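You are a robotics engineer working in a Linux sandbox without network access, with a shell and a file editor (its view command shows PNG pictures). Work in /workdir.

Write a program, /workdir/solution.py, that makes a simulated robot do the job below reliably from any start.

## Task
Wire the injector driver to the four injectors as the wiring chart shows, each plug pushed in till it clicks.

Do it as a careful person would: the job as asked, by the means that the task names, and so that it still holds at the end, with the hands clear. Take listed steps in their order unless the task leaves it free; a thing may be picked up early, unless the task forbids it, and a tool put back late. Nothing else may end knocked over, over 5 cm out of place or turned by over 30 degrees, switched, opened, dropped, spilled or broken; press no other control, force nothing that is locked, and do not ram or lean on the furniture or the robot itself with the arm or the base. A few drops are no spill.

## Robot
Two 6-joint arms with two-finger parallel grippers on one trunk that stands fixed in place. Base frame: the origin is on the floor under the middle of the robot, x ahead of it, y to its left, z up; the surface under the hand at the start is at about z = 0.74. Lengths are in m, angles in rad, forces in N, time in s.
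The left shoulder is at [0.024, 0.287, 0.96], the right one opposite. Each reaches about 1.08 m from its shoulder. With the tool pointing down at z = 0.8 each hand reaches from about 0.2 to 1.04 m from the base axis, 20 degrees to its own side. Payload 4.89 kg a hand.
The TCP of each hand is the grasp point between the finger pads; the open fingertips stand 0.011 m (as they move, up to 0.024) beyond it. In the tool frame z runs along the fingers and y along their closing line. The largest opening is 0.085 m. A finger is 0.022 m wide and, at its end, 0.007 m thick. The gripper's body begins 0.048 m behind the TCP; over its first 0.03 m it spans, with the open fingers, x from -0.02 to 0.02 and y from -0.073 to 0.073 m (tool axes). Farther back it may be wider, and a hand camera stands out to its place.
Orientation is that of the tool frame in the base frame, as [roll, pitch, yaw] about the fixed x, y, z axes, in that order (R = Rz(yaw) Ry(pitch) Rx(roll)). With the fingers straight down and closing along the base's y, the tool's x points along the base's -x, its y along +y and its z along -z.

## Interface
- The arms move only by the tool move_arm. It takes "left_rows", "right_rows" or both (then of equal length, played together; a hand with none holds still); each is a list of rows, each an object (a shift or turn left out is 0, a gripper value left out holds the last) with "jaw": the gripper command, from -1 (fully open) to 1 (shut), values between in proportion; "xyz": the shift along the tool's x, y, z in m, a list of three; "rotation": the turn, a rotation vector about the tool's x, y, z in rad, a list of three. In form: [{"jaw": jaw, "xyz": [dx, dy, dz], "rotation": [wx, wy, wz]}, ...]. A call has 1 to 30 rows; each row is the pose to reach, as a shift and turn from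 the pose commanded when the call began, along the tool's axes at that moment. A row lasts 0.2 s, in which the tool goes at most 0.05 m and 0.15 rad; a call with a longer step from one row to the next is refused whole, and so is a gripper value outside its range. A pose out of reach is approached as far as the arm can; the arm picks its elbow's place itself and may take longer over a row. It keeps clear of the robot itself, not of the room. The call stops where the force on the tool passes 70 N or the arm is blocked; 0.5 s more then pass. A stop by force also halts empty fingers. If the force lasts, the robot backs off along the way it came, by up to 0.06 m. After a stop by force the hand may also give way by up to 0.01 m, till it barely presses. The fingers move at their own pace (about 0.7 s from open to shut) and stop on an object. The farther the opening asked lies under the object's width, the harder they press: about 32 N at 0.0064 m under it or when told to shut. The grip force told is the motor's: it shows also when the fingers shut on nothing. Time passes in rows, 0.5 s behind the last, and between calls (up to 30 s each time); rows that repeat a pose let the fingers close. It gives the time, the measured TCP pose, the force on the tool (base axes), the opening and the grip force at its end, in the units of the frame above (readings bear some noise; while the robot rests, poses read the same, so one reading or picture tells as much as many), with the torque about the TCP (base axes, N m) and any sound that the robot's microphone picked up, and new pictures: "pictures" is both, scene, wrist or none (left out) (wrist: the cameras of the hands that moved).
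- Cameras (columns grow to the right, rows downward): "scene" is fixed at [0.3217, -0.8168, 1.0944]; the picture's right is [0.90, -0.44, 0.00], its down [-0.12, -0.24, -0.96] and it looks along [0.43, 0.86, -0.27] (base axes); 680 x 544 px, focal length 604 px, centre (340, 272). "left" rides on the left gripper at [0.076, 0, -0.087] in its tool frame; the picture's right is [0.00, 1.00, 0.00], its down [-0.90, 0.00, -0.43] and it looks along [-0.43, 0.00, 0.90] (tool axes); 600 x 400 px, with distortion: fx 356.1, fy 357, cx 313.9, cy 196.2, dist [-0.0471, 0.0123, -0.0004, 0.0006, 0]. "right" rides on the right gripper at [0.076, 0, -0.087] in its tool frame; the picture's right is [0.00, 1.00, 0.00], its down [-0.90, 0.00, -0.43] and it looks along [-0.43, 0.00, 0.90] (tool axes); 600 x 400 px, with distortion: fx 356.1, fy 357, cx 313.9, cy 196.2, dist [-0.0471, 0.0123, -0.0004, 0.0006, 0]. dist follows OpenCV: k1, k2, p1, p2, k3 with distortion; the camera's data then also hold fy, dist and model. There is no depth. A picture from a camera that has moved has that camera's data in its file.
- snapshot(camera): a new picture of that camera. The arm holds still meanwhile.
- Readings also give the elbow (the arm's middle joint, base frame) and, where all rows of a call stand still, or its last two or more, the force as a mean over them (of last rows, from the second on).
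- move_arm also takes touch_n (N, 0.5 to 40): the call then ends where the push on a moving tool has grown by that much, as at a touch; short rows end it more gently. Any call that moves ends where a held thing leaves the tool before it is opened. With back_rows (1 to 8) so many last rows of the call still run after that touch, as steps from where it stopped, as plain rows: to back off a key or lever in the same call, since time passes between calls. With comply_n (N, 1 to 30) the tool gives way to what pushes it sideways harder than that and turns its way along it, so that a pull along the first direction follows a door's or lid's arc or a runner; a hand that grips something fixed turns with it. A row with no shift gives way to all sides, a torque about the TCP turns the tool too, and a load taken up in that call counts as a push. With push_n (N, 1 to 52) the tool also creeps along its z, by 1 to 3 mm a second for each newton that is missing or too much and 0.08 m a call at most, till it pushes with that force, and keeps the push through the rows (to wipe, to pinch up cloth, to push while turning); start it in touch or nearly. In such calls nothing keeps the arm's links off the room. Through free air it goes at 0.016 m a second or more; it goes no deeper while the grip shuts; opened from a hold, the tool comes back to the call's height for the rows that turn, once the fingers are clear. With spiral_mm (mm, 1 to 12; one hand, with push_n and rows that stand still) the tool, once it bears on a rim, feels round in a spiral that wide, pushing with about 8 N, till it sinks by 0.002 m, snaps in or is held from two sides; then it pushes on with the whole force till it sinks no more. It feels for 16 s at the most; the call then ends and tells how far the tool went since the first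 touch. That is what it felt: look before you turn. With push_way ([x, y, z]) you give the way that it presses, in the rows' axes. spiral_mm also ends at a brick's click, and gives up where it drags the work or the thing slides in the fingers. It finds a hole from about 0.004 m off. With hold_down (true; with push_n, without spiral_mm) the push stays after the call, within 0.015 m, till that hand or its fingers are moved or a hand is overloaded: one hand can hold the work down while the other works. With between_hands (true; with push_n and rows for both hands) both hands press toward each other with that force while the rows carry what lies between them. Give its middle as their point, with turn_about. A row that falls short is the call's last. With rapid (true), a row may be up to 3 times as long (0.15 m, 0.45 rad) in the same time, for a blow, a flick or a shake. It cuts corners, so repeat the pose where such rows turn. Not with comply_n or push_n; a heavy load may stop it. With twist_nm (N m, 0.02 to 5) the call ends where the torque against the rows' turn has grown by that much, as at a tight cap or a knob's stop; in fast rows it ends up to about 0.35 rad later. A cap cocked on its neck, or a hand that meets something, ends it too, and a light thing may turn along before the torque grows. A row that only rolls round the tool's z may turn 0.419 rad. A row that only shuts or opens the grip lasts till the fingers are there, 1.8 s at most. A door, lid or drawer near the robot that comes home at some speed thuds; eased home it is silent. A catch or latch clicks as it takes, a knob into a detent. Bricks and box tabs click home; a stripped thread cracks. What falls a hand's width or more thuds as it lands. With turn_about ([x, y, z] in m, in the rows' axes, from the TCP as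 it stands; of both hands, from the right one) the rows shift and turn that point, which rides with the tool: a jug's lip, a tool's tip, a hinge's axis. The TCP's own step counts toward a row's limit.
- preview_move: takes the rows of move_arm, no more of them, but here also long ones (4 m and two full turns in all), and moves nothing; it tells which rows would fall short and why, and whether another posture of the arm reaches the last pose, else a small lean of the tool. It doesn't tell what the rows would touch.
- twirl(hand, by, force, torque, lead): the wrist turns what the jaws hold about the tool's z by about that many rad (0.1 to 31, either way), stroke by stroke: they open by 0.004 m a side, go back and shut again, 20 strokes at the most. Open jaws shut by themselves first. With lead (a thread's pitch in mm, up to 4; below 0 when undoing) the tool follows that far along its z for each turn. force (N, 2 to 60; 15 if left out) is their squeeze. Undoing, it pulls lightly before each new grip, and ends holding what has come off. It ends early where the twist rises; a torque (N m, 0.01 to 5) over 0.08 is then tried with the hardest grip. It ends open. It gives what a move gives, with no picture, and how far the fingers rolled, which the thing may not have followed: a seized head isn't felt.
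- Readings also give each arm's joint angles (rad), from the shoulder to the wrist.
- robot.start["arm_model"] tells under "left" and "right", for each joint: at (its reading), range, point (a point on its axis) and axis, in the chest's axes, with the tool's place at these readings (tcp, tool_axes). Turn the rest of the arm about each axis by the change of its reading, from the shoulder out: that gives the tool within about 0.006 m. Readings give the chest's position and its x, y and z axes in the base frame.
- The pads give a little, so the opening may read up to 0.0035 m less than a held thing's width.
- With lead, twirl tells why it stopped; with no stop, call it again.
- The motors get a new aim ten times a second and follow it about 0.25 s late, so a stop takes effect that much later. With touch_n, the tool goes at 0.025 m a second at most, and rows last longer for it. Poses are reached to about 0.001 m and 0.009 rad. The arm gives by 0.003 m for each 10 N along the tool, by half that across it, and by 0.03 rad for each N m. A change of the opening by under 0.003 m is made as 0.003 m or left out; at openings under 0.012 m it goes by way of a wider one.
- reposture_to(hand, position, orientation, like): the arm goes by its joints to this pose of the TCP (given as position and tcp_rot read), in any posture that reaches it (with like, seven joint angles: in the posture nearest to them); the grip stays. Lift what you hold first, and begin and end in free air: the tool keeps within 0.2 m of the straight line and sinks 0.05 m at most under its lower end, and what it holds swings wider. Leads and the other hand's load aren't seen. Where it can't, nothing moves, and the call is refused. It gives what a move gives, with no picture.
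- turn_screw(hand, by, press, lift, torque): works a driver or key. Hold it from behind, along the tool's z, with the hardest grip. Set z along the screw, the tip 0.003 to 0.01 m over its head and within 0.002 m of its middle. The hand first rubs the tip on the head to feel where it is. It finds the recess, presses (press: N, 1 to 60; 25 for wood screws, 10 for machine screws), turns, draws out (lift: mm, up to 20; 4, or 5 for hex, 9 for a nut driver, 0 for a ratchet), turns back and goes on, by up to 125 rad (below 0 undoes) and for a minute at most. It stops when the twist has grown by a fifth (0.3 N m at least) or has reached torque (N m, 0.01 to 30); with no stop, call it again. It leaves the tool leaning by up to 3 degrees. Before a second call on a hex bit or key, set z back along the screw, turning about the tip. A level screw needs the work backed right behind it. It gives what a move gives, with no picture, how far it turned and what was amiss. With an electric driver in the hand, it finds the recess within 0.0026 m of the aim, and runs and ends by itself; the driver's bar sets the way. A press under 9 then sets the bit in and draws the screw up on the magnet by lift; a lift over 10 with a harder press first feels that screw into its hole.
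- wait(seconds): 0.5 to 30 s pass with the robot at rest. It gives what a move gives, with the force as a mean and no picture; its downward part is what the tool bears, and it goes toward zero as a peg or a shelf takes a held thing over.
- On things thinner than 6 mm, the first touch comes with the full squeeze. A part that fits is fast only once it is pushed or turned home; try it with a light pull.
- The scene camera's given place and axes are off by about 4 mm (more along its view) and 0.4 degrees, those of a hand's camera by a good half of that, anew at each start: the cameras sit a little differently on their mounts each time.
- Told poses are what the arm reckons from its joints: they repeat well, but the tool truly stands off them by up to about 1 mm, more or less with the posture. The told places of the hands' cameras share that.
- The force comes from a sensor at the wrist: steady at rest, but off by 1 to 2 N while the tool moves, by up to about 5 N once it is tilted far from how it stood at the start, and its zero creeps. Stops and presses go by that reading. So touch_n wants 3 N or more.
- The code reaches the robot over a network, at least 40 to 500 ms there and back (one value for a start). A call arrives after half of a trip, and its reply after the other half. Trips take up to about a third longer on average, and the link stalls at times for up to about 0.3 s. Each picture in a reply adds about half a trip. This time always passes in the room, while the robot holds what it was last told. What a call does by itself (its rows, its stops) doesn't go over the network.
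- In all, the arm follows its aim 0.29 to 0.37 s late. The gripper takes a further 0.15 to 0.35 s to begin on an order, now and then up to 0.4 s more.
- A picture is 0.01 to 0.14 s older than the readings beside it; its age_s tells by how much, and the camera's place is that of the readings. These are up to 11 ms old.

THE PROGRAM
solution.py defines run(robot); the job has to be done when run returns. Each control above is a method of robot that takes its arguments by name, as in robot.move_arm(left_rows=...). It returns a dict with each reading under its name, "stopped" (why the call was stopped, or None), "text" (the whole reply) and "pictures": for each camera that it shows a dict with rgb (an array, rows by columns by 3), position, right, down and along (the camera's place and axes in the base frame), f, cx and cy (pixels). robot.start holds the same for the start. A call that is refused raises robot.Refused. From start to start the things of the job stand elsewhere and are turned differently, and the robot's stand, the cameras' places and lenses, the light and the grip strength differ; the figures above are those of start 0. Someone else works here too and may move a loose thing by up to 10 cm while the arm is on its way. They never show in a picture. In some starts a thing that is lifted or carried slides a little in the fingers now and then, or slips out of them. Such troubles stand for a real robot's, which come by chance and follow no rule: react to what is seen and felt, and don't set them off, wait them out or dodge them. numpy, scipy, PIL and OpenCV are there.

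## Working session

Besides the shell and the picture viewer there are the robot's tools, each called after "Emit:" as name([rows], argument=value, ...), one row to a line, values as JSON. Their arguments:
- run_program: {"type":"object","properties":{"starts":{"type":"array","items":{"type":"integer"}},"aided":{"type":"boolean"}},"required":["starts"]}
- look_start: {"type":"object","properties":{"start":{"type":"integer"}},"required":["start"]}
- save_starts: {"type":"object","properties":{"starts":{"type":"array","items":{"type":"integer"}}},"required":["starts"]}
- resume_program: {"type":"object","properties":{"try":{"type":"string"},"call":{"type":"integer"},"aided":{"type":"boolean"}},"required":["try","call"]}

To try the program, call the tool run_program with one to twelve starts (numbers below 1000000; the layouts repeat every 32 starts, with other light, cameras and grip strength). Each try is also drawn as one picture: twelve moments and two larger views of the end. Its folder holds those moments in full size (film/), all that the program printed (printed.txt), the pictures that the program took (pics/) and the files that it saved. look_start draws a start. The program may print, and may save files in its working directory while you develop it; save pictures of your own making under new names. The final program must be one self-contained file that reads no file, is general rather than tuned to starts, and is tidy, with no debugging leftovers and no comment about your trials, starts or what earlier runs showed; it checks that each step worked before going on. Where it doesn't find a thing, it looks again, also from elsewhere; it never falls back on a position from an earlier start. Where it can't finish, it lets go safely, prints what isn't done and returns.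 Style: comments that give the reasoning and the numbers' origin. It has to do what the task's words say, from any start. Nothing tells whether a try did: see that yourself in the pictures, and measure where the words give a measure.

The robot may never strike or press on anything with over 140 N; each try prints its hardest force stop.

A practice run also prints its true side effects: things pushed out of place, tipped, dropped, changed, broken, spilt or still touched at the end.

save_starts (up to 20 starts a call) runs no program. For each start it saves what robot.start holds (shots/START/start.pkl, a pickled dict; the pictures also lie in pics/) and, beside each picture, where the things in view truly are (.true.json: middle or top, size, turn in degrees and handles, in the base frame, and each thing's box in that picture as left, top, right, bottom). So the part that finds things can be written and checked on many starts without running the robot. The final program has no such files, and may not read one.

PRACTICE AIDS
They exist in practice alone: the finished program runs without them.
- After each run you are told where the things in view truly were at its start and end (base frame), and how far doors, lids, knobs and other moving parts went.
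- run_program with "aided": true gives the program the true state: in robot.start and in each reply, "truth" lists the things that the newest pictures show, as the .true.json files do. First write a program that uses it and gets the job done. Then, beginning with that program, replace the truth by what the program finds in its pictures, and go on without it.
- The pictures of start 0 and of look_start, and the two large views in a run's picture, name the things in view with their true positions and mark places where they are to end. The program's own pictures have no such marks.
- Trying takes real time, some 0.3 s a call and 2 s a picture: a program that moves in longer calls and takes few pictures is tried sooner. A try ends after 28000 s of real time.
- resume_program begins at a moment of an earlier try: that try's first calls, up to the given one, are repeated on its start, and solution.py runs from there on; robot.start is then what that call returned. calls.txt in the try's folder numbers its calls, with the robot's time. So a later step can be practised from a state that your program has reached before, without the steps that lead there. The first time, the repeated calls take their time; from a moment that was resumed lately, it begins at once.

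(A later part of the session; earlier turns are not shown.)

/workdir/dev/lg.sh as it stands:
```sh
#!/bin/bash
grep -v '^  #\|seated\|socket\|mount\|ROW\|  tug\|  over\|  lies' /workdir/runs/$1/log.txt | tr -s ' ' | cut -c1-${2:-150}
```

```bash
cd /workdir; cat src/m_motion.py src/n_look.py src/p_job.py src/hooks.py
```

```text
# ---------------------------------------------------------------- the arms

FULL_OPEN = 0.085


class Arms:
    """Moves the hands to poses in the base frame and keeps their latest readings and pictures."""

    def __init__(self, robot):
        self.robot, self.reply = robot, robot.start
        self.aim = {hand: self.pose(hand) for hand in HANDS}    # rows count from the commanded pose
        self.mount = {hand: NOMINAL_MOUNT for hand in HANDS}
        self.white = {hand: (1, 1, 1) for hand in HANDS}
        self.adrift = set()
        self.heard = ""

    def pose(self, hand):
        axes = Rotation.from_euler("xyz", self.reply[hand + "_tcp_rot"]).as_matrix()
        return Pose(self.reply[hand + "_position"], axes)

    def force(self, hand):
        return np.array(self.reply.get(hand + "_mean force", self.reply[hand + "_contact_force"]))

    def opening(self, hand):
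        return self.reply[hand + "_gripper_width"]

    def look(self, hand):
        picture = self.robot.snapshot(camera=hand)["pictures"][hand]
        return View(picture, self.pose(hand) * self.mount[hand], self.white[hand])

    def move(self, goals, step=0.04, opening=None, rest=0, **options):
        """Take each hand of goals through its pose or its list of poses, in step with the other.
        step is the longest shift in a row, opening (by hand) sets the fingers, and rest is a
        number of still rows at the end. Tells whether the move ran to its end."""
        paths = {hand: [self.aim[hand]] + (goal if isinstance(goal, list) else [goal])
                 for hand, goal in goals.items()}
        poses = {hand: [] for hand in goals}
        for leg in range(1, max(map(len, paths.values()))):
            starts = {hand: path[min(leg, len(path)) - 1] for hand, path in paths.items()}
            steps = {hand: starts[hand].step_to(path[min(leg, len(path) - 1)]) for hand, path in paths.items()}
            count = 1 + int(max(max(np.linalg.norm(s[:3]) / step, np.linalg.norm(s[3:]) / 0.14)
                                for s in steps.values()))
            for hand in goals:
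                poses[hand] += [starts[hand].nudged(steps[hand] * k / count) for k in range(1, count + 1)]
        for hand in goals:
            poses[hand] += poses[hand][-1:] * rest
        while any(poses.values()):
            if not self.play({hand: some[:30] for hand, some in poses.items()}, opening or {}, options):
                return False
            poses = {hand: some[30:] for hand, some in poses.items()}
        return True

    def rows(self, hand, poses):
        steps = [self.aim[hand].step_to(pose) for pose in poses]
        return [{"xyz": step[:3].tolist(), "rotation": step[3:].tolist()} for step in steps]

    def play(self, poses, opening, options):
        rows = {hand + "_rows": self.rows(hand, some) for hand, some in poses.items()}
        for hand, width in opening.items():
            rows[hand + "_rows"][0]["jaw"] = float(np.clip(1 - 2 * width / FULL_OPEN, -1, 1))
        self.reply = self.robot.move_arm(**rows, **options)
        self.heard += "".join(line for line in self.reply["text"].splitlines() if line.startswith("heard"))
        done = not self.reply["stopped"] and "out of reach" not in self.reply["text"]
        for hand, some in poses.items():
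            # After a stop the robot counts its rows from near where it stood. Just where shows
            # at the end of the next move through free air.
            self.aim[hand] = some[-1] if done and hand not in self.adrift else self.pose(hand)
        self.adrift = self.adrift - set(poses) if done else self.adrift | set(poses)
        return done

    def settle(self, goals, within):
        """Go to these poses in free air, and work off what the readings show to be left."""
        for _ in range(4):
            self.move(goals, 0.015, rest=2)
            goals = {hand: goal for hand, goal in goals.items() if abs(self.pose(hand).p - goal.p).max() > within}
            if not goals:
                break
            for hand in goals:      # not all of it, since part of the error is play in the joints
                self.aim[hand] = self.aim[hand].nudged(0.7 * self.aim[hand].step_to(self.pose(hand)))

    def hold(self, opening):
        """Stand still while the fingers go to these openings."""
        return self.move({hand: self.aim[hand] for hand in opening}, opening=opening, rest=2)

    def reaches(self, hand, poses):
        return "fall short" not in self.robot.preview_move(**{hand + "_rows": self.rows(hand, poses)})["text"]

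    def within_reach(self, hand, pose):
        """The pose, or one that looks at the same spot more aslant, which spares the arm's reach."""
        spot = Pose((pose * NOMINAL_MOUNT)(0.25 * Z), pose.R)
        for lean in np.arange(0, 25, 6) * DEG:
            leaning = spot * Pose(R=turn(-lean * Y)) * spot.inverse() * pose
            if self.reaches(hand, [leaning]):
                break
        return leaning

    def look_from(self, goals):
        self.move({hand: self.within_reach(hand, pose) for hand, pose in goals.items()},
                  rest=1, opening=dict.fromkeys(goals, FULL_OPEN))
        return {hand: self.look(hand) for hand in goals}


# ---------------------------------------------------------------- looking

class Setback(Exception):
    """A step didn't work."""


def find_rows(arms):
    """First poses of both rows of sockets, from a sweep of the bench before the robot."""
    rows = {}
    for ahead, aside in itertools.product((0.5, 0.6, 0.4), (0, -0.15, 0.15)):
        views = arms.look_from({"left": camera_at([ahead, 0.1 + aside, BENCH_GUESS + 0.31], 0, 32 * DEG),
                                "right": camera_at([ahead, -0.22 + aside, BENCH_GUESS + 0.34], 0, 35 * DEG)})
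        for kind in KINDS:
            rows[kind] = rows.get(kind) or find_row(views[kind.hand], kind) or find_row(views[MATE[kind].hand], kind)
        if all(rows.values()):
            return rows
    raise Setback("the sockets weren't found")


def calibrate(arms, site):
    """Find each camera's mount and colour cast, with the bare bench behind the fingers."""
    best = dict.fromkeys(HANDS, 0)
    for ahead, aside in ((-0.26, 0.2), (-0.24, 0.33), (-0.3, 0.26)):
        views = arms.look_from({kind.hand: site.viewpoint([ahead, aside * SIDE[kind], 0.3], -10) for kind in KINDS})
        for hand, view in views.items():
            mount, quality = calibrate_mount(view.picture, arms.opening(hand))
            print("  mount", hand, quality)  #DEV
            if not best[hand]:
                bench = np.median(np.asarray(view.picture["rgb"])[100:300, 200:420].reshape(-1, 3), 0)
                arms.white[hand] = bench / bench[1] / BENCH_COLOUR
            if quality > best[hand]:
                arms.mount[hand], best[hand] = mount, quality
        if min(best.values()) > 0.7:
            break


def measure_rows(arms, rough):
    """Exact poses of the rows, each by the hand that will plug it, so that the errors of that
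    arm cancel. Steep and flat views together fix how far off the face is."""
    views, rows = [], {}
    for back, up, pitch in ((0.13, 0.17, 15), (0.17, 0.08, 42), (0.15, 0.13, 28), (0.2, 0.07, 48)):
        views.append(arms.look_from({kind.hand: camera_at(row([-back, 0, up]), row.heading, pitch * DEG)
                                     for kind, row in rough.items()}))
        if len(views) > 1:
            for kind in KINDS:
                rows[kind] = rows.get(kind) or refine_row([pair[kind.hand] for pair in views], kind, rough[kind])
            if all(rows.values()):
                return rows
    raise Setback("the sockets couldn't be measured")


def find_wiring(arms, site):
    """Read the chart, which stands behind the sockets."""
    for ahead, aside in itertools.product((-0.08, -0.16, -0.02), (-0.05, -0.2, 0.08)):
        arms.move({"left": site.viewpoint([-0.2, max(0.3, aside + 0.35), 0.36], -10)})
        wiring = read_chart(arms.look_from({"right": site.viewpoint([ahead, aside, 0.3], 45)})["right"])
        if wiring:
            return wiring
    raise Setback("the chart couldn't be read")


def survey(arms):
    calibrate(arms, Site(find_rows(arms)))
    site = Site(measure_rows(arms, find_rows(arms)))
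    for k in KINDS: print('  ROW', k.name, site.rows[k].p.round(4).tolist(), round(site.rows[k].heading, 4))  #DEV
    site.wiring = find_wiring(arms, site)
    return site


def overview(arms, site, ends):
    """See how these loose ends lie: from two places, and from more as long as one is missing."""
    layout = Layout(site, ends)
    for ahead, aside, pitch in ((-0.12, 0.18, -8), (-0.24, 0.18, -8), (-0.1, 0.36, 5), (-0.24, 0.42, -8),
                                (-0.36, 0.15, 15)):
        if len(layout.views) < 4 or any(map(layout.lacks, layout.colours)):
            goals = {kind.hand: site.viewpoint([ahead, aside * SIDE[kind], 0.36], pitch) for kind in KINDS}
            for view in arms.look_from(goals).values():
                layout.add(view)
    print("  over", {a[0] + b[0]: v for (a, b), v in layout.over.items() if a in layout.colours})  #DEV
    for c in layout.colours: print("  lies", c, *["%s %s %d q%.2f %s" % (k.name, (site.frame.local(p.pose.p)[:2] * 1e3).round(), p.pose.heading / DEG, p.quality, p.upright) for k, p in layout.plugs[c].items()])  #DEV
    return layout


def inspect(arms, site, ends):
    """The plugs among these ends that are seen in their sockets, home or not. As long as one
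    isn't plainly home it is looked at from elsewhere, since a lead may hang in front of it."""
    spread = np.array([0.005, 0.001, 0.0005, 0.01, 0.02, 0.02])
    found = {end: [] for end in ends}
    for back, aside, pitch in ((0.1, 0, 5), (0.07, 0.05, 0), (0.15, 0.02, 15)):
        views = arms.look_from({kind.hand: camera_at(row([-back, aside * SIDE[kind], 0.2]), row.heading, pitch * DEG)
                                for kind, row in site.rows.items()})
        for (colour, kind), fits in found.items():
            fits += [fit_plug(views[kind.hand], colour, kind, site.seat(colour, kind, out), spread, (8, 5, 3, 2))
                     for out in (0, 0.006)]
        best = [min(fits, key=lambda plug: plug.misfit) for fits in found.values()]
        for p in best: print("  seated", p.colour, p.kind.name, round(p.quality, 2), (site.seat(*p.end).step_to(p.pose)[:3] * 1e3).round(1))  #DEV
        if all(plug.quality > 0.5 and site.is_home(plug) for plug in best):
            break
    return {plug.end: plug for plug in best if plug.quality > 0.4}


# ---------------------------------------------------------------- the job

MOST_STEPS, MOST_SETBACKS, MOST_SHIFTS = 60, 18, 6      # some four times what a tangle takes


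class Job:
    def __init__(self, robot):
        self.arms, self.progress = Arms(robot), Progress()
        self.site = self.handler = self.planner = self.colour = None

    def prepare(self):
        self.site = site = survey(self.arms)
        self.handler = Handler(self.arms, site, self.progress)
        self.handler.withdraw(KINDS)
        for colour, kind in ENDS:
            # As upright as reaches, with 15 mm to spare and room to lift the fingers off the plug.
            socket = site.socket(colour, kind)
            for lean in np.arange(0, 31, 5) * DEG:
                if self.arms.reaches(kind.hand, [Pose(socket(0.05 * Z), tool_axes(socket.heading, lean))]):
                    break
            self.progress.lean[colour, kind] = lean
        print("  pitch", [round(p / DEG) for p in self.progress.lean.values()])  #DEV

    def let_go(self):
        if self.planner:
            self.handler.let_go(self.planner.resting_places(self.colour))

    def next_step(self, seated):
        """Look the bench over and do one thing: shift a plug, roll one over, or wire a lead."""
        progress, handler = self.progress, self.handler
        layout = overview(self.arms, self.site, set(ENDS) - progress.plugged)
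        progress.over = layout.over + Counter({pair: 0.6 * count for pair, count in progress.over.items()})
        self.planner = planner = Planner(self.site, layout, progress)
        self.colour, shifts = colour, _ = planner.plan()
        plugs = dict(layout.plugs[colour])
        for plug, place in shifts:
            grips = planner.shifting_grips(plug)
            if grips and progress.shifted[plug.end] < MOST_SHIFTS:
                return handler.shift(plug, grips[0], place)
            if plug.colour == colour and (plug.end in progress.balked or not planner.has_room(plug, plug.pose)):
                del plugs[plug.kind]
        loose = [kind for kind in KINDS if (colour, kind) not in progress.plugged]
        if len(plugs) == len(loose):
            if all(plug.upright for plug in plugs.values()):
                return handler.wire(colour, plugs)
            progress.rolls[colour] += 1
            if progress.rolls[colour] <= 2:
                return handler.roll_over(plugs[SQUARE]) or handler.wire(colour, plugs)
            if len(plugs) == 1:
                plugs = {}

        # An end is out of sight or out of the hand's reach, or the square plug springs back because
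        # its lead isn't free to roll with it. Lay the lead out anew, by the ends that can be had.
        print("FETCH", colour, [k.name for k in plugs])  #DEV
        progress.balked -= {(colour, kind) for kind in KINDS}
        if len(plugs) == 2:
            handler.straighten(plugs)
        elif plugs:
            handler.take(plugs)
        elif len(loose) == 1:
            handler.unplug(seated[colour, MATE[loose[0]]])
        else:
            raise Setback("neither end of the lead can be taken")
        progress.rolls[colour] = 0
        self.let_go()

    def work(self):
        self.prepare()
        progress = self.progress
        for _ in range(MOST_STEPS):
            seated = inspect(self.arms, self.site, progress.plugged) if progress.plugged else {}
            progress.plugged = set(seated)
            proud = [plug for plug in seated.values() if not self.site.is_home(plug)]
            if len(seated) == len(ENDS) and not proud or progress.setbacks.total() >= MOST_SETBACKS:
                progress.plugged -= {plug.end for plug in proud}
                break
            try:
                if proud:
                    print("RESEAT", proud[0].colour, proud[0].kind.name)  #DEV
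                    self.colour = proud[0].colour
                    self.handler.unplug(proud[0])
                    self.handler.insert(*proud[0].end)
                else:
                    self.next_step(seated)
            except Setback as setback:
                print(f"Once more with the {self.colour} lead: {setback}.")
                progress.setbacks[self.colour] += 1
                self.let_go()


def run(robot):
    job = Job(robot)
    for stage in (job.work, job.let_go):
        try:
            stage()
        except (Setback, robot.Refused) as trouble:
            print(f"Can't go on: {trouble}.")
    undone = [f"{colour} {kind.name}" for colour, kind in ENDS if (colour, kind) not in job.progress.plugged]
    print(f"Not plugged in: {', '.join(undone)}." if undone else "All eight plugs have clicked and are home.")

# ---------------------------------------------------------------- DEV HOOKS
import pickle as _pk, time as _time, importlib as _il
_insp=_il.import_module('inspect')
_LOG=[]; np.set_printoptions(suppress=True)
def _caller():
    return '/'.join(f.function for f in _insp.stack(0)[2:7][::-1] if f.function not in('move','hold','play','<dictcomp>','<listcomp>','run','_run','<module>'))
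_look0=Arms.look; _play0=Arms.play
def _look(self,hand):
    v=_look0(self,hand); p=dict(v.picture); p['rgb']=cv2.imencode('.png',np.asarray(p['rgb']))[1].tobytes(); t=self.pose(hand)
    v.n=len(_LOG)
    _LOG.append(dict(n=len(_LOG),hand=hand,pic=p,tool=(t.p,t.R),mount=(self.mount[hand].p,self.mount[hand].R),white=self.white[hand],opening=self.opening(hand),tag=_caller(),truth=self.reply.get('truth'),clock=self.reply['clock']))
    _C[0]+=1
    print('  #%d [view %d %s %s]'%(_C[0],v.n,hand,_LOG[-1]['tag'].split('/')[-1])); return v
_C=[0]
def _play(self,poses,opening,options):
    r=_play0(self,poses,opening,options); R=self.reply; _C[0]+=1
    ex=[l for l in R['text'].split('\n') if not l.startswith(('stops so far','clock','left_','right_','chest','left joints','right joints'))]
    s='  #%d t%.0f %s'%(_C[0],R['clock'],_caller().split('/')[-1])
    for h in poses:
        t=self.pose(h); s+=' | %s %s e%s a%.0f F%s w%.1f'%(h[0],(t.p*1e3).round(1).tolist(),((t.p-poses[h][-1].p)*1e3).round(1).tolist(),1e3*np.linalg.norm(t.step_to(poses[h][-1])[3:]),self.force(h).round(1).tolist(),self.opening(h)*1e3)
    print(s.replace(', ',' '),*(['!!']+[e[:150] for e in ex] if ex else [])); return r
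_re0=Arms.reaches
def _re(self,*a):
    _C[0]+=1; return _re0(self,*a)
Arms.reaches=_re
Arms.look=_look; Arms.play=_play
_run0=run
import builtins as _b, traceback as _tb
_OUT=[]
def print(*a): _OUT.append(' '.join(map(str,a)))
def run(robot):
    t=_time.process_time()
    try: _run0(robot)
    except Exception:
        print('CRASH',_tb.format_exc())
    finally:
        _pk.dump(_LOG,open('views.pkl','wb')); open('log.txt','w').write('\n'.join(_OUT)+'\n')
        _b.print('\n'.join([l for l in _OUT if not l.startswith(' ')][-1:])[-200:],'| cpu %.0f'%(_time.process_time()-t))
```

```bash
cd /workdir; cat src/o_work.py
```

```text
# ---------------------------------------------------------------- handling the leads

TRAVEL = 0.2        # height of the TCP over the bench that clears the injectors
SNAG = 5            # a pull on a lead that is above the force sensor's noise, and unplugs nothing

# A socket's mouth takes a nose that is up to 1.5 mm off: where to try, aside and up.
SEARCH = 0.0015 * np.array([(0, 0), (0, 1), (0, -1), (1, 0), (-1, 0), (0, 2), (0, -2)])


class Handler:
    """The things that the hands do with one lead at a time."""

    def __init__(self, arms, site, progress):
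        self.arms, self.site, self.progress = arms, site, progress
        self.held = {}          # by kind: the plug's pose in the tool frame

    def at_travel_height(self, pose):
        return pose.moved(max(self.site.bench + TRAVEL - pose.p[2], 0) * Z)

    def withdraw(self, kinds):
        """Draw the hands back along their fingers, then up and out of each other's way."""
        paths, frame = {}, self.site.frame
        for kind in kinds:
            clear = self.arms.aim[kind.hand] * Pose(-0.03 * Z)
            x, y, z = frame.local(clear.p)
            path = [clear, Pose(frame([min(x, -0.06), y, TRAVEL]), clear.R)] if z < TRAVEL + 0.02 else []
            paths[kind.hand] = path + [self.site.viewpoint([-0.2, 0.34 * SIDE[kind], 0.36], 0)]
        self.arms.move(paths)

    def make_way(self, kind, place):
        """Take the other hand away from where this one is going to work."""
        aside = max(0.34, HANDS_APART + 0.06 - SIDE[kind] * self.site.frame.local(place)[1])
        self.arms.move({MATE[kind].hand: self.site.viewpoint([-0.22, -aside * SIDE[kind], 0.36], 0)})

    def balk(self, plugs, why):
        self.progress.balked.update(plug.end for plug in plugs)
        raise Setback(why)

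    def sight_lying(self, plug, view):
        lying = level([*plug.pose.p[:2], self.site.bench + PLUG_RADIUS], plug.pose.heading)
        plug = fit_lying(view, plug.colour, plug.kind, lying, (8, 4, 2))
        print("  hover", plug.colour, plug.kind.name, round(plug.quality, 2), (lying.step_to(plug.pose) * 1e3).round(1), plug.upright)  #DEV
        if plug.quality < 0.45:
            raise Setback("the plug isn't where it was")
        return plug

    def reach(self, plugs, grips):
        """Bring the open fingers round the plugs. Each is sighted again from close above, which
        updates plugs and grips (both by kind)."""
        arms, progress = self.arms, self.progress

        def tools(short=0.0):
            return {kind.hand: grips[kind].tool(plug.pose) * Pose(-short * Z) for kind, plug in plugs.items()}

        for kind, plug in plugs.items():
            if len(plugs) == 1:
                self.make_way(kind, plug.pose.p)
        paths = {hand: [self.at_travel_height(pose), pose] for hand, pose in tools(HOVER).items()}
        far = [plug for kind, plug in plugs.items() if not arms.reaches(kind.hand, paths[kind.hand])]
        if far or not arms.move(paths, 0.03, {kind.hand: grips[kind].opening for kind in plugs}, rest=2):
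            self.balk(far or plugs.values(), "the hand can't get over the plug")
        for kind, plug in plugs.items():
            if plug.end in progress.plugged:
                continue
            plugs[kind] = plug = self.sight_lying(plug, arms.look(kind.hand))
            crowd = leads_at(plug.view, beside(plug.pose), others(plug.colour)).mean()
            print("  crowd %.2f" % crowd)  #DEV
            if crowd > 0.02 and grips[kind] == progress.firm_grip(plug):
                if kind is SQUARE:      # its flat sides hold in a grip that stays above the other lead
                    grips[kind] = side_grip(kind, grips[kind].pitch, 2 * LEAD_RADIUS + 0.0004)
                elif progress.shifted[plug.end] < 3:
                    self.balk([plug], "another lead lies against the plug")
        arms.settle(tools(0.025), 0.001)
        for hand, goal in tools().items():
            if not arms.move({hand: goal}, touch_n=8):
                arms.move({hand: arms.aim[hand] * Pose(-0.001 * Z)})

    def grasp(self, plugs, grips, slack):
        """Close the fingers on the plugs; depth and width have to be right within slack."""
        arms = self.arms
        self.reach(plugs, grips)
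        high = [plug for kind, plug in plugs.items()
                if np.linalg.norm(arms.pose(kind.hand).p - grips[kind].tool(plug.pose).p) > 2.4 * slack]
        if high:
            self.balk(high, "something is in the fingers' way")
        arms.hold({kind.hand: 0 for kind in plugs})
        missed = [plug for kind, plug in plugs.items() if abs(arms.opening(kind.hand) - grips[kind].width) > slack]
        if missed:
            self.balk(missed, "the fingers didn't close on the plug alone")

    def shift(self, plug, grip, goal, last_grip=None):
        """Move a plug to another place, just high enough to clear the other plugs. It is let go
        3 mm up, so that the opening fingers can't wedge it against the bench."""
        arms, progress, hand = self.arms, self.progress, plug.kind.hand
        print("drag", plug.colour, plug.kind.name, "yaw %d pitch %d back %d" % (grip.yaw / DEG, grip.pitch / DEG, grip.back * 1e3), (self.site.frame.local(plug.pose.p)[:2] * 1e3).round(), "to", (self.site.frame.local(goal.p)[:2] * 1e3).round())  #DEV
        progress.shifted[plug.end] += 1
        progress.missed.add((plug.end, grip))
        self.grasp({plug.kind: plug}, {plug.kind: grip}, 0.004)
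        progress.missed.remove((plug.end, grip))
        progress.balked.discard(plug.end)
        there = (last_grip or grip).tool(goal)
        arms.move({hand: [pose.moved(2 * PLUG_RADIUS * Z) for pose in (arms.aim[hand], there)]}, touch_n=SNAG + 1)
        arms.move({hand: arms.aim[hand].moved((there.p[2] + 0.003 - arms.aim[hand].p[2]) * Z)}, touch_n=SNAG)
        arms.hold({hand: grip.opening})
        self.withdraw([plug.kind])

    def roll_over(self, plug):
        """Give a square plug a quarter turn, unless a look from the side shows its latch on top
        after all; tells which. A latch that isn't on the near face is on the far one or below."""
        heading = wrap(plug.pose.heading - self.site.frame.heading)
        grips = rolling_grips(heading)
        across = level(plug.pose.p, plug.pose.heading + grips[0].yaw)
        self.make_way(SQUARE, plug.pose.p)
        views = self.arms.look_from({SQUARE.hand: camera_at(across([-0.15, 0, 0.18]), across.heading, 15 * DEG)})
        plug = self.sight_lying(plug, views[SQUARE.hand])
        print("roll", plug.colour, plug.upright, plug.shows_latch)  #DEV
        if not plug.upright:
            first, last = grips if plug.shows_latch else grips[::-1]
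            self.progress.shifted[plug.end] -= 1
            self.shift(plug, first, plug.pose, last)
        return not plug.upright

    def take(self, plugs):
        plugs, grips = dict(plugs), {kind: self.progress.firm_grip(plug) for kind, plug in plugs.items()}
        self.grasp(plugs, grips, 0.0015)
        for kind, plug in plugs.items():        # the closing pads have centred it and squared it up
            place = self.arms.pose(kind.hand).local(plug.pose.p) * [1, 0, 1]
            self.held[kind] = Pose(place, tool_axes(0, grips[kind].pitch).T)

    def unplug(self, plug):
        self.take({plug.kind: plug})
        self.progress.plugged.remove(plug.end)
        self.bring({plug.kind: self.site.seat(*plug.end, NOSE + 0.012)}, 0.003)

    def lost(self, kinds):
        """Those of the held plugs that have left the fingers; they no longer count as held."""
        lost = [kind for kind in kinds if abs(self.arms.opening(kind.hand) - kind.width) > 0.003]
        self.held = {kind: pose for kind, pose in self.held.items() if kind not in lost}
        return lost

    def where(self, kind):
        return self.arms.pose(kind.hand) * self.held[kind]

    def tools_for(self, goals):
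        return {kind.hand: pose * self.held[kind].inverse() for kind, pose in goals.items()}

    def bring(self, goals, step=0.025, **options):
        """Move the held plugs to these poses. With touch_n, tells whether they got there."""
        done = self.arms.move(self.tools_for(goals), step, **options)
        if self.lost(goals):
            raise Setback("a plug slipped out of the fingers")
        if not done and "touch_n" not in options:
            raise Setback("a move was stopped")
        return done

    def lift(self):
        """Lift a whole lead. It is held nearly taut, so that it doesn't sweep the bench, and goes
        out from under the wired leads before it goes up."""
        frame, wired = self.site.frame, self.progress.wired

        def taut(ends, height, span=TAUT):
            middle, way = (ends[ROUND] + ends[SQUARE]) / 2, unit(ends[ROUND] - ends[SQUARE])
            return {kind: frame * level([*(middle + SIDE[kind] * way * span / 2), height],
                                        np.arctan2(*SIDE[kind] * way[::-1])) for kind in KINDS}

        here = {kind: np.minimum(frame.local(self.where(kind).p)[:2], [-0.09, 1]) for kind in KINDS}
        out = {kind: np.array([min(-0.12, self.site.front_of(wired) - 0.04), SIDE[kind]]) for kind in KINDS}
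        inward = 0.003 * unit(self.where(SQUARE).p - self.where(ROUND).p)
        self.bring({kind: self.where(kind).moved(0.03 * Z + SIDE[kind] * inward) for kind in KINDS}, 0.015)
        guard = {"touch_n": SNAG} if self.progress.plugged else {}
        if not all(self.bring(goals, **guard) for goals in (taut(here, 0.07), taut(out, 0.07), taut(out, 0.17))):
            # It is wound round a wired lead. That does no harm once it has slack.
            print("snag")  #DEV
            self.bring(taut({kind: np.array([-0.14, SIDE[kind]]) for kind in KINDS}, 0.17, TAUT - 0.1), 0.015)

    def straighten(self, plugs):
        """Take a lead up and draw its kinks out, in rows so short that the pull stays light."""
        self.take(plugs)
        self.lift()
        self.bring({ROUND: self.where(ROUND) * Pose(0.02 * X)}, 0.001, touch_n=3)

    def carry_both(self, colour):
        frame = self.site.frame
        self.lift()
        aside = frame.local(self.site.socket(colour, SQUARE).p)[1]
        self.bring({SQUARE: frame * level([-0.08, aside, 0.17], 0),
                    ROUND: frame * level([-0.08, aside + HANDS_APART + 0.04, 0.15], 0)})

    def carry_one(self, colour, kind):
        """Lift the loose end of a half wired lead, toward its other end so as not to pull on that."""
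        here = self.where(kind)
        inward = unit((self.site.seat(colour, MATE[kind], 0.1).p - here.p) * [1, 1, 0])
        self.bring({kind: here.moved(0.03 * Z + 0.004 * inward)}, 0.015)
        self.bring({kind: here.moved(max(kind.height + 0.04, 0.12) * Z + 0.02 * inward)})

    def line_up(self, colour, kind, gripped):
        """Sight the held plug and its socket in one picture; gives the plug's pose when home."""
        view, tool = self.arms.look(kind.hand), self.arms.pose(kind.hand)
        spread = np.array([0.002, 0.0003, 0.0004, 0.01, 0.03, 0.01])
        plug = fit_plug(view, colour, kind, tool * gripped, spread, (10, 5, 3, 2))
        print("  held", colour, kind.name, round(plug.quality, 2), (gripped.step_to(tool.inverse() * plug.pose) * 1e3).round(1), plug.shows_latch, "was", (gripped.p * 1e3).round(1).tolist(), "grip", self.arms.reply[kind.hand + "_grasp_force"])  #DEV
        if plug.quality < 0.38 or np.linalg.norm(plug.pose.p - tool(gripped.p)) > 0.003:
            raise Setback("a plug has slid in the fingers")
        self.held[kind] = tool.inverse() * plug.pose
        socket = self.site.socket(colour, kind)
        pixel, score = match_socket(view, kind, socket, half=0.0065)
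        seen = socket.local(view.on_plane(pixel, socket.p, socket.R[:, 0])[0])
        print("  socket", colour, kind.name, round(score, 2), (seen * 1e3).round(1))  #DEV
        # This steep view tells the socket's height no better than the survey did.
        return self.site.seat(colour, kind) * Pose(seen * [0, 1, 0.5] * (score > 0.9))

    def push_home(self, kind, seat):
        """Push the plug in till it clicks, and try it with a light pull; tells whether it holds.
        The arm gives 0.3 mm a newton, so each step adds 7 N at most. A plug clicks at 10 to 15 N
        and comes out again at 9 N; one that resists with its nose still out is on the rim."""
        arms, hand = self.arms, kind.hand
        arms.settle(self.tools_for({kind: seat * Pose(-(NOSE + 0.004) * X)}), 0.0007)
        idle, arms.heard = arms.force(hand), ""

        def push_at(ahead):
            self.bring({kind: seat * Pose(ahead * X)}, 0.003, rest=2)
            return (idle - arms.force(hand)) @ seat.R[:, 0]

        for ahead in np.arange(-0.007, 0.014, 0.002):
            push, out = push_at(ahead), -seat.local(self.where(kind).p)[0]
            if "snap" in arms.heard or push > (12 if out > 0.0065 else 24):
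                break
        print("  in", (seat.step_to(self.where(kind)) * 1e3).round(1), "%.0f" % push, arms.heard)  #DEV
        if "snap" not in arms.heard:
            return False
        for back in np.arange(0.0008, 0.005, 0.0006):
            pull = -push_at(-out - back)
            print("  tug %.1f %.1f" % (back * 1e3, pull))  #DEV
            if pull > 2:
                return "pop" not in arms.heard
        return False

    def insert(self, colour, kind):
        site, gripped = self.site, self.held[kind]
        self.bring({kind: site.seat(colour, kind, 0.06).moved(0.04 * Z)})      # over the other plugs
        seat = site.seat(colour, kind)
        for aside, up in SEARCH:
            self.bring({kind: seat * Pose(-(NOSE + 0.012) * X)}, 0.01, rest=2)
            seat = self.line_up(colour, kind, gripped) * Pose([0, aside, up])
            if self.push_home(kind, seat):
                break
        else:
            raise Setback("the plug didn't click")
        self.arms.hold({kind.hand: kind.width + 0.012})
        del self.held[kind]
        self.progress.plugged.add((colour, kind))
        self.withdraw([kind])

    def wire(self, colour, plugs):
        self.take(plugs)
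        if len(plugs) == 2:
            self.carry_both(colour)
        else:
            self.carry_one(colour, *plugs)
        for kind in KINDS:
            if kind in plugs:
                self.insert(colour, kind)

    def pay_out(self, kind, down):
        """Raise a lead by one end till it hangs free, and lay it straight across the bench. The
        hand comes down on an arc round the other end, so that the lead is never pushed. High up
        it tilts toward its own side as far as its reach demands."""
        for tilt in (0, 0.3, 0.6, 0.9):
            way_down = [Pose(down(TAUT * np.array([np.cos(angle) - 1, 0, 0.94 * np.sin(angle)])),
                             down.R @ turn(tilt * angle * Y)) * self.held[kind].inverse()
                        for angle in np.arange(72, 0, -12) * DEG]
            if self.arms.reaches(kind.hand, way_down[::-1]):
                break
        print("payout tilt", tilt)  #DEV
        start, top = self.arms.aim[kind.hand], way_down[0]
        self.make_way(kind, top.p)
        way_up = [self.at_travel_height(start), top.moved(0.2 * down.R[:, 0]), top]
        if self.arms.move({kind.hand: way_up}, touch_n=SNAG + 2):
            self.arms.move({kind.hand: way_down}, 0.02)

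    def let_go(self, places):
        """Put down what is held at these places (by kind), and take the hands away."""
        arms, frame = self.arms, self.site.frame
        self.lost(self.held)
        free = [kind for kind in KINDS if kind not in self.held]
        if free:
            arms.hold({kind.hand: max(0.028, arms.opening(kind.hand) + 0.008) for kind in free})
            self.withdraw(free)
        if not self.held:
            return
        for kind in self.held:
            near = 0.04 + frame.local(self.where(kind).p)[0]
            if near > 0:        # straight out of the socket, then up over the other plugs
                out = arms.aim[kind.hand].moved(-near * frame.R[:, 0])
                arms.move({kind.hand: [out, out.moved(frame.R @ [-0.04, 0, 0.05])]}, 0.01)
        if len(self.held) < len(places):
            kind, = self.held
            self.pay_out(kind, places[kind])
        # A plug that has slid may hang lower than thought, so the last of the way goes by touch.
        down = self.tools_for({kind: places[kind].moved(0.002 * Z) for kind in self.held})
        arms.move({hand: [pose.moved(max(arms.aim[hand].p[2] - pose.p[2], 0.03) * Z), pose.moved(0.025 * Z)]
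                   for hand, pose in down.items()}, 0.02)
        for hand, pose in down.items():
            arms.move({hand: pose}, touch_n=SNAG)
        arms.hold(dict.fromkeys(down, 0.028))
        self.withdraw(self.held)
        self.held = {}
```

```bash
cd /workdir; dev/lg.sh 018_start20 130 | head -90; cat dev/top.py dev/show.py
```

```text
 pitch [0, 0, 0, 0, 0, 0, 0, 0]
 order ('yellow', 'green', 'red', 'blue') 0.31 1
drag red square yaw 90 pitch 10 back 0 [ -43. -161.] to [-110. -290.]
 hover red square 0.99 [ -0.4 0.4 -0.9 12.6 -13.4 -23.5] True
 crowd 0.00
 order ('green', 'red', 'yellow', 'blue') 1.33 0
 hover green square 0.68 [ -0.5 0.4 0.1 4.9 5.2 -18.7] True
 crowd 0.00
 hover green round 0.95 [-0.5 0.6 0.6 -1.4 29.1 3.9] True
 crowd 0.00
 held green square 0.65 [ 0.2 -0.1 -0.2 4.1 3.2 -11.7] True was [-2.8, -0.0, 16.7] grip 28.1
 in [-0.2 -0.2 0.3 -0.5 5.1 -1.5] 12 heard: snap
 held green round 0.57 [-0.4 -0.1 -0.1 -0.3 2.3 0.1] False was [-3.5, 0.0, 17.0] grip 28.8
 in [ 0.4 -0.2 0.3 0.2 9.3 3. ] 9 heard: snap
 order ('red', 'yellow', 'blue') 2.57 1
drag red round yaw -90 pitch 10 back 0 [-150. 148.] to [-170. 155.]
 hover red round 0.95 [ 0.9 -0.2 -0.4 2.2 -3.2 2.4] True
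 crowd 0.14
 order ('red', 'yellow', 'blue') 3.25 0
FETCH red ['round']
 hover red round 0.95 [ 1.6 0.2 -0.1 -0.5 26.6 0.4] True
 crowd 0.00
payout tilt 0.6
 order ('red', 'yellow', 'blue') 3.66 1
drag red square yaw 90 pitch 18 back 0 [ -91. -233.] to [-110. -260.]
 hover red square 0.89 [ -1.4 1.5 0.4 0.2 58.8 -124.6] True
 crowd 0.00
 order ('red', 'yellow', 'blue') 2.81 1
drag red square yaw 90 pitch 10 back 0 [-110. -260.] to [-110. -275.]
 hover red square 0.93 [ -1.4 0.9 0.4 0.2 60.7 -84.1] True
 crowd 0.00
 order ('red', 'yellow', 'blue') 4.24 0
 hover red square 0.85 [-0.3 -0.7 -0.1 2.7 23.5 -0.5] True
 crowd 0.00
 hover red round 0.92 [ 0.6 0.5 -0.2 -0. 50.6 -0.6] True
 crowd 0.01
 held red square 0.72 [ 0.7 -0. -0.4 -0. 80. -1. ] True was [-3.1, 0.0, 17.8] grip 29.2
 in [-1.9 0.1 -0.3 -0.6 19. -1.8] 25 
 held red square 0.71 [ 0.3 -0.1 -0.2 1.8 66.9 -0. ] True was [-3.1, 0.0, 17.8] grip 29.2
 in [-2.8 0.4 -1.3 -1.8 22.9 -2. ] 25 
 held red square 0.73 [ 0.2 -0.1 -0.3 2.4 70. 0. ] True was [-3.1, 0.0, 17.8] grip 28.9
 in [-5.6 0.1 0.2 -3.2 31. -1. ] 28 
 held red square 0.71 [-0.6 -0.1 -0.1 1.5 58.4 1.6] True was [-3.1, 0.0, 17.8] grip 28.6
 in [-2.4 -1. -0.2 -2. 22.4 -2.5] 25 
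 held red square 0.72 [-1.1 -0.1 0.1 2. 51.2 -0.9] True was [-3.1, 0.0, 17.8] grip 28.9
 in [-7.2 -0.2 0.1 -1.6 16.2 -5. ] 14 
 held red square 0.73 [-1.1 -0.1 0.1 2.7 50.4 -0.8] True was [-3.1, 0.0, 17.8] grip 28.6
 in [-7. 0. 0.5 -0.8 15.4 -1.6] 15 
 held red square 0.72 [-1.2 -0.1 0.1 2.1 45.3 0.1] True was [-3.1, 0.0, 17.8] grip 28.8
 in [-6.6 -0.1 0.5 -1.5 14.3 -0.7] 17 
Once more with the red lead: the plug didn't click.
 order ('red', 'yellow', 'blue') 3.65 0
 hover red square 0.99 [ 0.1 -0. 0.4 1582.5 -22.6 -9.2] False
roll red False True
drag red square yaw 90 pitch 40 back 0 [-227. -285.] to [-227. -285.]
 hover red square 1.0 [ -0.1 0.6 0.5 1558.4 16.5 12.7] False
 crowd 0.00
 order ('red', 'yellow', 'blue') 2.79 0
 hover red square 0.99 [ 0.2 -0.1 0.5 1578.2 -21.5 -11.6] False
roll red False True
drag red square yaw 90 pitch 40 back 0 [-225. -285.] to [-225. -285.]
 hover red square 1.0 [ -0.1 0.4 0.3 1552.5 14.5 12.7] False
 crowd 0.00
 order ('red', 'yellow', 'blue') 2.27 0
FETCH red ['square', 'round']
 hover red square 0.92 [ 0.2 -1. 0.4 -1572. 7.5 -18.6] False
 crowd 0.00
 hover red round 0.86 [ 1.3 0.7 -0.3 -0.4 32.7 -1.7] True
 crowd 0.11
Once more with the red lead: another lead lies against the plug.
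 order ('red', 'yellow', 'blue') 2.55 1
drag red round yaw -90 pitch 10 back 0 [-213. 190.] to [-190. 215.]
 hover red round 0.98 [ 0.3 -0.8 0.1 0.5 32.9 16.1] True
 crowd 0.14
 order ('red', 'yellow', 'blue') 3.08 0
FETCH red ['square', 'round']
 hover red square 0.94 [ 0.2 -0.3 0.4 -1569.2 -7.7 -4. ] False
 crowd 0.00
 hover red round 0.96 [ 0.3 0.5 -0.2 -0.2 40.6 -3.2] True
 crowd 0.00
 order ('red', 'yellow', 'blue') 2.75 0
 hover red square 0.99 [ -0.7 -0.2 0.4 1582.9 -21.6 -11.3] False
roll red False True
drag red square yaw 90 pitch 40 back 0 [-219. -264.] to [-219. -264.]
 hover red square 1.0 [ 0.3 0.2 0.2 1552.8 12.1 10.3] False
 crowd 0.00
 order ('red', 'yellow', 'blue') 2.37 0
 hover red square 0.99 [ 0.1 -0.6 0.5 1580.4 -22. -14.4] False
roll red False True
drag red square yaw 90 pitch 40 back 0 [-221. -263.] to [-221. -263.]
from lib import *
# top-down mosaics of the overviews of a run: python top.py RUN [indices of overviews]
r=sys.argv[1]; V=views(r); site=site_of(r)
log=open(f'/workdir/runs/{r}/log.txt').read().split('\n')
groups=[];cur=[]
for l in log:
    m=re.search(r'\[view (\d+)',l)
    if m and 'overview' in V[int(m[1])].tag: cur.append(int(m[1]))
    if l.startswith('  over'): groups.append(cur); cur=[]
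idx=[int(a) for a in sys.argv[2].split(',')] if len(sys.argv)>2 else range(len(groups))
s=0.0015
xs=np.arange(0.02,-0.32,-s); ys=np.arange(0.45,-0.45,-s)
G=site.frame(xs[:,None,None]*X+ys[None,:,None]*Y+0.004*Z)
ims=[]
for k in idx:
    out=np.zeros(G.shape,np.float32)
    for i in groups[k][:4][::-1]:
        v=V[i]; im=v.resample(v.rgb,G); px=v.project(G)
        fingers=(px[...,1]>240)&((px[...,0]<200)|(px[...,0]>430))
        m=v.shows(G)&~fingers&((ys>0) if v.hand=='left' else (ys<=0))[None]
        if i not in groups[k][2:4]: m&=(out.sum(2)==0)|(xs>-0.0)[:,None]
        out[m]=im[m]
    ims.append(lab(np.uint8(out.clip(0,255)),f'{k} v{groups[k][0]}'))
print(len(groups)); save('a',mont(ims,2))
from lib import *
V=views(sys.argv[1]); idx=[int(a) for a in sys.argv[2].split(',')]; sc=float(sys.argv[3]) if len(sys.argv)>3 else 1
n=int(sys.argv[4]) if len(sys.argv)>4 else (2 if sc>=.9 else 3)
save('a',mont([lab(cv2.resize(V[i].raw,None,fx=sc,fy=sc,interpolation=cv2.INTER_AREA),f'{V[i].n} {V[i].hand[0]}') for i in idx],min(n,len(idx))))
```

```bash
cd /workdir/dev; python top.py 018_start20 0,1,2,3,4,5,6,7
```

```text
60
```

View /workdir/v/a.png

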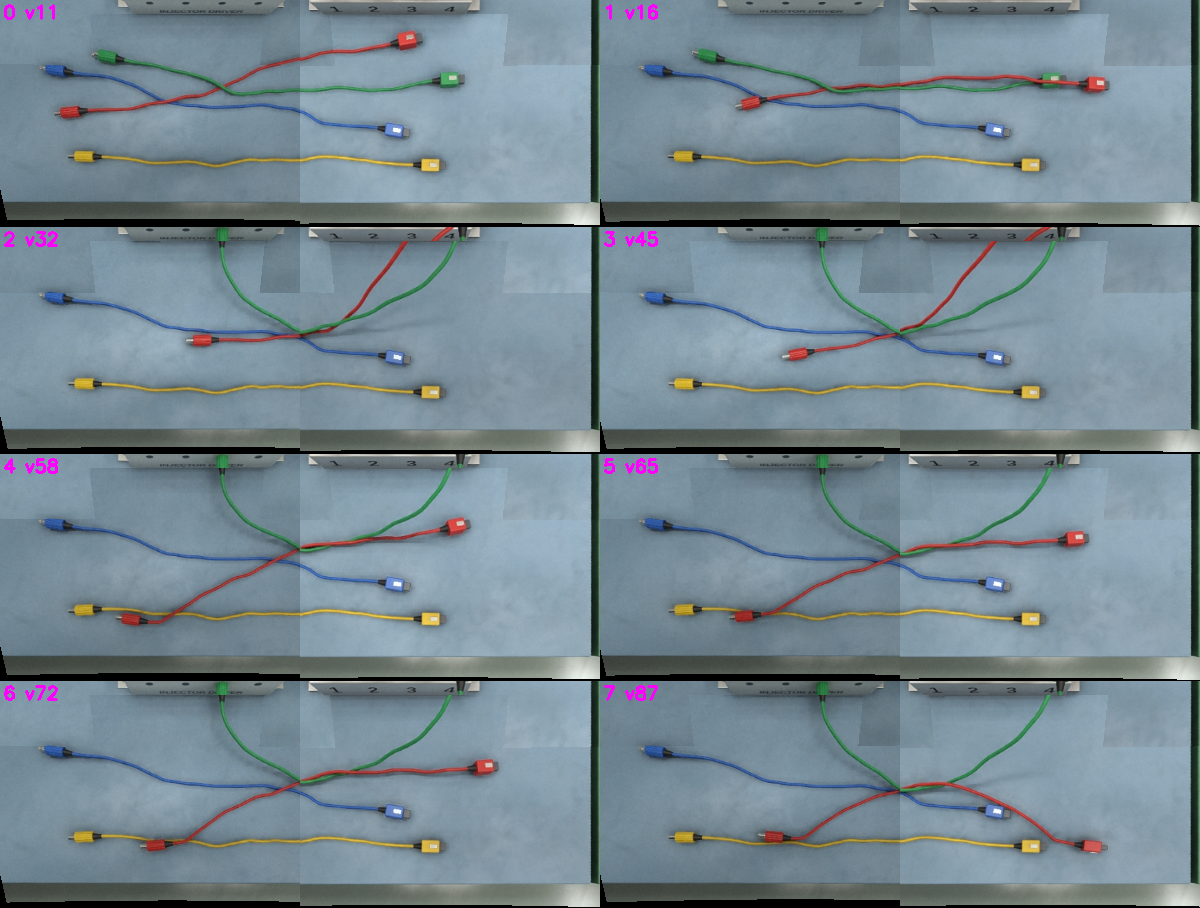

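```bash
cd /workdir; n=$(grep -n 'held red square' runs/018_start20/log.txt | head -1 | cut -d: -f1); sed -n "$((n-1)),$((n+24))p" runs/018_start20/log.txt | cut -c1-150; echo; grep -n 'held yellow round\|^  in \|socket yellow round' runs/018_start21/log.txt | tr -s ' ' | cut -c1-130 | head -40
```

```text
  #299 [view 78 right line_up]
  held red square 0.72 [ 0.7 -0.  -0.4 -0.  80.  -1. ] True was [-3.1, 0.0, 17.8] grip 29.2
  socket red square 0.98 [-0.   0.1  0.2]
  #300 t345 settle | r [782.4 -229.3 887.2] e[0.3 -0.2 1.0] a5 F[-0.1 0.3 0.2] w17.9
  #301 t346 settle | r [782.4 -229.6 885.8] e[0.3 -0.5 -0.4] a4 F[-0.2 0.0 0.2] w17.9
  #302 t348 bring | r [789.3 -229.1 885.6] e[0.2 -0.0 -0.6] a4 F[-0.5 -0.2 0.3] w17.9
  #303 t349 bring | r [790.6 -228.9 886.1] e[-0.5 0.1 -0.1] a4 F[-2.2 -0.4 0.9] w17.9
  #304 t350 bring | r [791.9 -228.9 886.0] e[-1.2 0.1 -0.2] a4 F[-5.7 -0.7 0.9] w17.9
  #305 t352 bring | r [792.8 -228.9 886.3] e[-2.3 0.1 0.1] a7 F[-8.9 0.2 1.6] w17.9
  #306 t353 bring | r [793.3 -228.9 886.4] e[-3.8 0.1 0.2] a11 F[-14.1 -1.2 2.2] w17.9
  #307 t354 bring | r [793.9 -228.8 886.2] e[-5.2 0.2 -0.0] a15 F[-21.1 -1.4 4.0] w17.9
  #308 t356 bring | r [794.5 -228.9 886.0] e[-6.6 0.1 -0.2] a19 F[-25.2 -1.1 2.8] w17.9
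  in [-1.9  0.1 -0.3 -0.6 19.  -1.8] 25 
  #309 t358 bring | r [774.4 -229.0 885.8] e[0.3 0.1 -0.4] a3 F[-0.0 -0.4 -0.1] w17.9
  #310 [view 79 right line_up]
  held red square 0.71 [ 0.3 -0.1 -0.2  1.8 66.9 -0. ] True was [-3.1, 0.0, 17.8] grip 29.2
  socket red square 0.98 [0.  0.1 0.2]
  #311 t359 settle | r [782.7 -229.6 887.1] e[-0.1 -0.6 -0.5] a3 F[-0.5 -0.2 -0.0] w17.9
  #312 t361 bring | r [789.9 -229.4 886.8] e[0.1 -0.4 -0.8] a1 F[-0.4 -0.3 -0.2] w17.9
  #313 t362 bring | r [791.3 -229.0 886.5] e[-0.5 0.0 -1.1] a4 F[-2.0 -0.8 -1.2] w17.9
  #314 t364 bring | r [792.5 -228.8 886.5] e[-1.3 0.2 -1.1] a10 F[-7.3 -0.9 -2.3] w17.9
  #315 t365 bring | r [793.0 -228.8 886.5] e[-2.8 0.2 -1.1] a13 F[-10.2 -0.3 -2.0] w17.9
  #316 t366 bring | r [793.6 -228.9 886.6] e[-4.2 0.1 -1.0] a16 F[-15.2 -1.7 -0.6] w17.9
  #317 t368 bring | r [794.1 -228.8 886.7] e[-5.7 0.2 -0.9] a21 F[-22.0 -2.2 0.6] w17.9
  #318 t369 bring | r [794.4 -228.6 886.4] e[-7.4 0.4 -1.2] a23 F[-25.8 -1.6 1.0] w17.9
  in [-2.8  0.4 -1.3 -1.8 22.9 -2. ] 25 

91: in [ 1.8 -0.1 -0.5 -1.6 11. -3.7] 11 heard: snap
110: in [ 0.6 -0.3 -0.1 2.5 6.4 -2.6] 10 heard: snap
189: in [ 0.5 -0.3 0.4 1.4 12.4 -2.3] 9 heard: snap
208: in [ 0.7 -0.3 0.5 -2.6 0.5 -0.5] 9 heard: snap
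260: in [ 0.8 -0.2 -0.5 -0.2 11.8 -2.7] 9 heard: snap
270: held yellow round 0.68 [ -2. -0.3 0.1 -1.4 -57.1 -12.1] False was [-3.5, 0.0, 16.3] grip 37.1
271: socket yellow round 0.97 [0. 0.1 0.4]
275: in [-9.7 -0.1 -1. -0.3 13. -3.8] 16 
278: held yellow round 0.67 [ -2. -0.4 0.1 -1.4 -56.5 -15.7] False was [-3.5, 0.0, 16.3] grip 36.9
279: socket yellow round 0.97 [-0. 0. 0.6]
284: in [-10.5 -0. -1. -0.5 14.5 5.7] 16 
287: held yellow round 0.68 [ -2. -0.4 0.1 -1.3 -57.7 -15.9] False was [-3.5, 0.0, 16.3] grip 36.6
288: socket yellow round 0.86 [ 0. -0. 0.8]
296: in [-5.9 -0.8 -0.9 -0.5 20.3 0.4] 25 
299: held yellow round 0.65 [ -2.1 -0.4 0. -1.4 -51.2 -18.7] False was [-3.5, 0.0, 16.3] grip 37.0
300: socket yellow round 0.97 [-0. -0.3 0.3]
308: in [-6. -1.8 -1.4 -2.8 21.7 0.8] 24 
311: held yellow round 0.64 [ -2.1 -0.3 -0.1 -1.5 -47.7 -21.7] False was [-3.5, 0.0, 16.3] grip 36.9
312: socket yellow round 0.97 [-0. 0.1 0.2]
321: in [-4.5 0.9 -0.6 2.9 27.4 2.4] 28 
324: held yellow round 0.68 [ -2.2 -0.3 -0.3 -1.8 -45.5 -17.5] False was [-3.5, 0.0, 16.3] grip 36.2
325: socket yellow round 0.98 [-0. -0.1 0.4]
329: in [-10.8 0.3 -0. -0.7 5.5 -0.2] 14 
332: held yellow round 0.68 [ -2.3 -0.3 -0.3 -1.9 -42.5 -15.2] False was [-3.5, 0.0, 16.3] grip 36.7
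333: socket yellow round 0.96 [-0. 0.1 0.8]
336: in [-11. 0.3 0.1 -2.9 7.5 0.3] 14 
376: held yellow round 0.72 [ -0.1 -0.3 0. -2.1 -11.6 -6.1] False was [-2.6, -0.0, 17.0] grip 36.3
377: socket yellow round 0.97 [ 0. -0.2 -0. ]
386: in [ 0.7 -0.2 0.1 -1.6 11.4 0.2] 9 heard: snap
441: in [ 0.5 -0.1 0.5 -5.9 7.6 -3.6] 10 heard: snap
461: in [-0. -0.4 0.7 1.7 10.1 -5.2] 9 heard: snap
```

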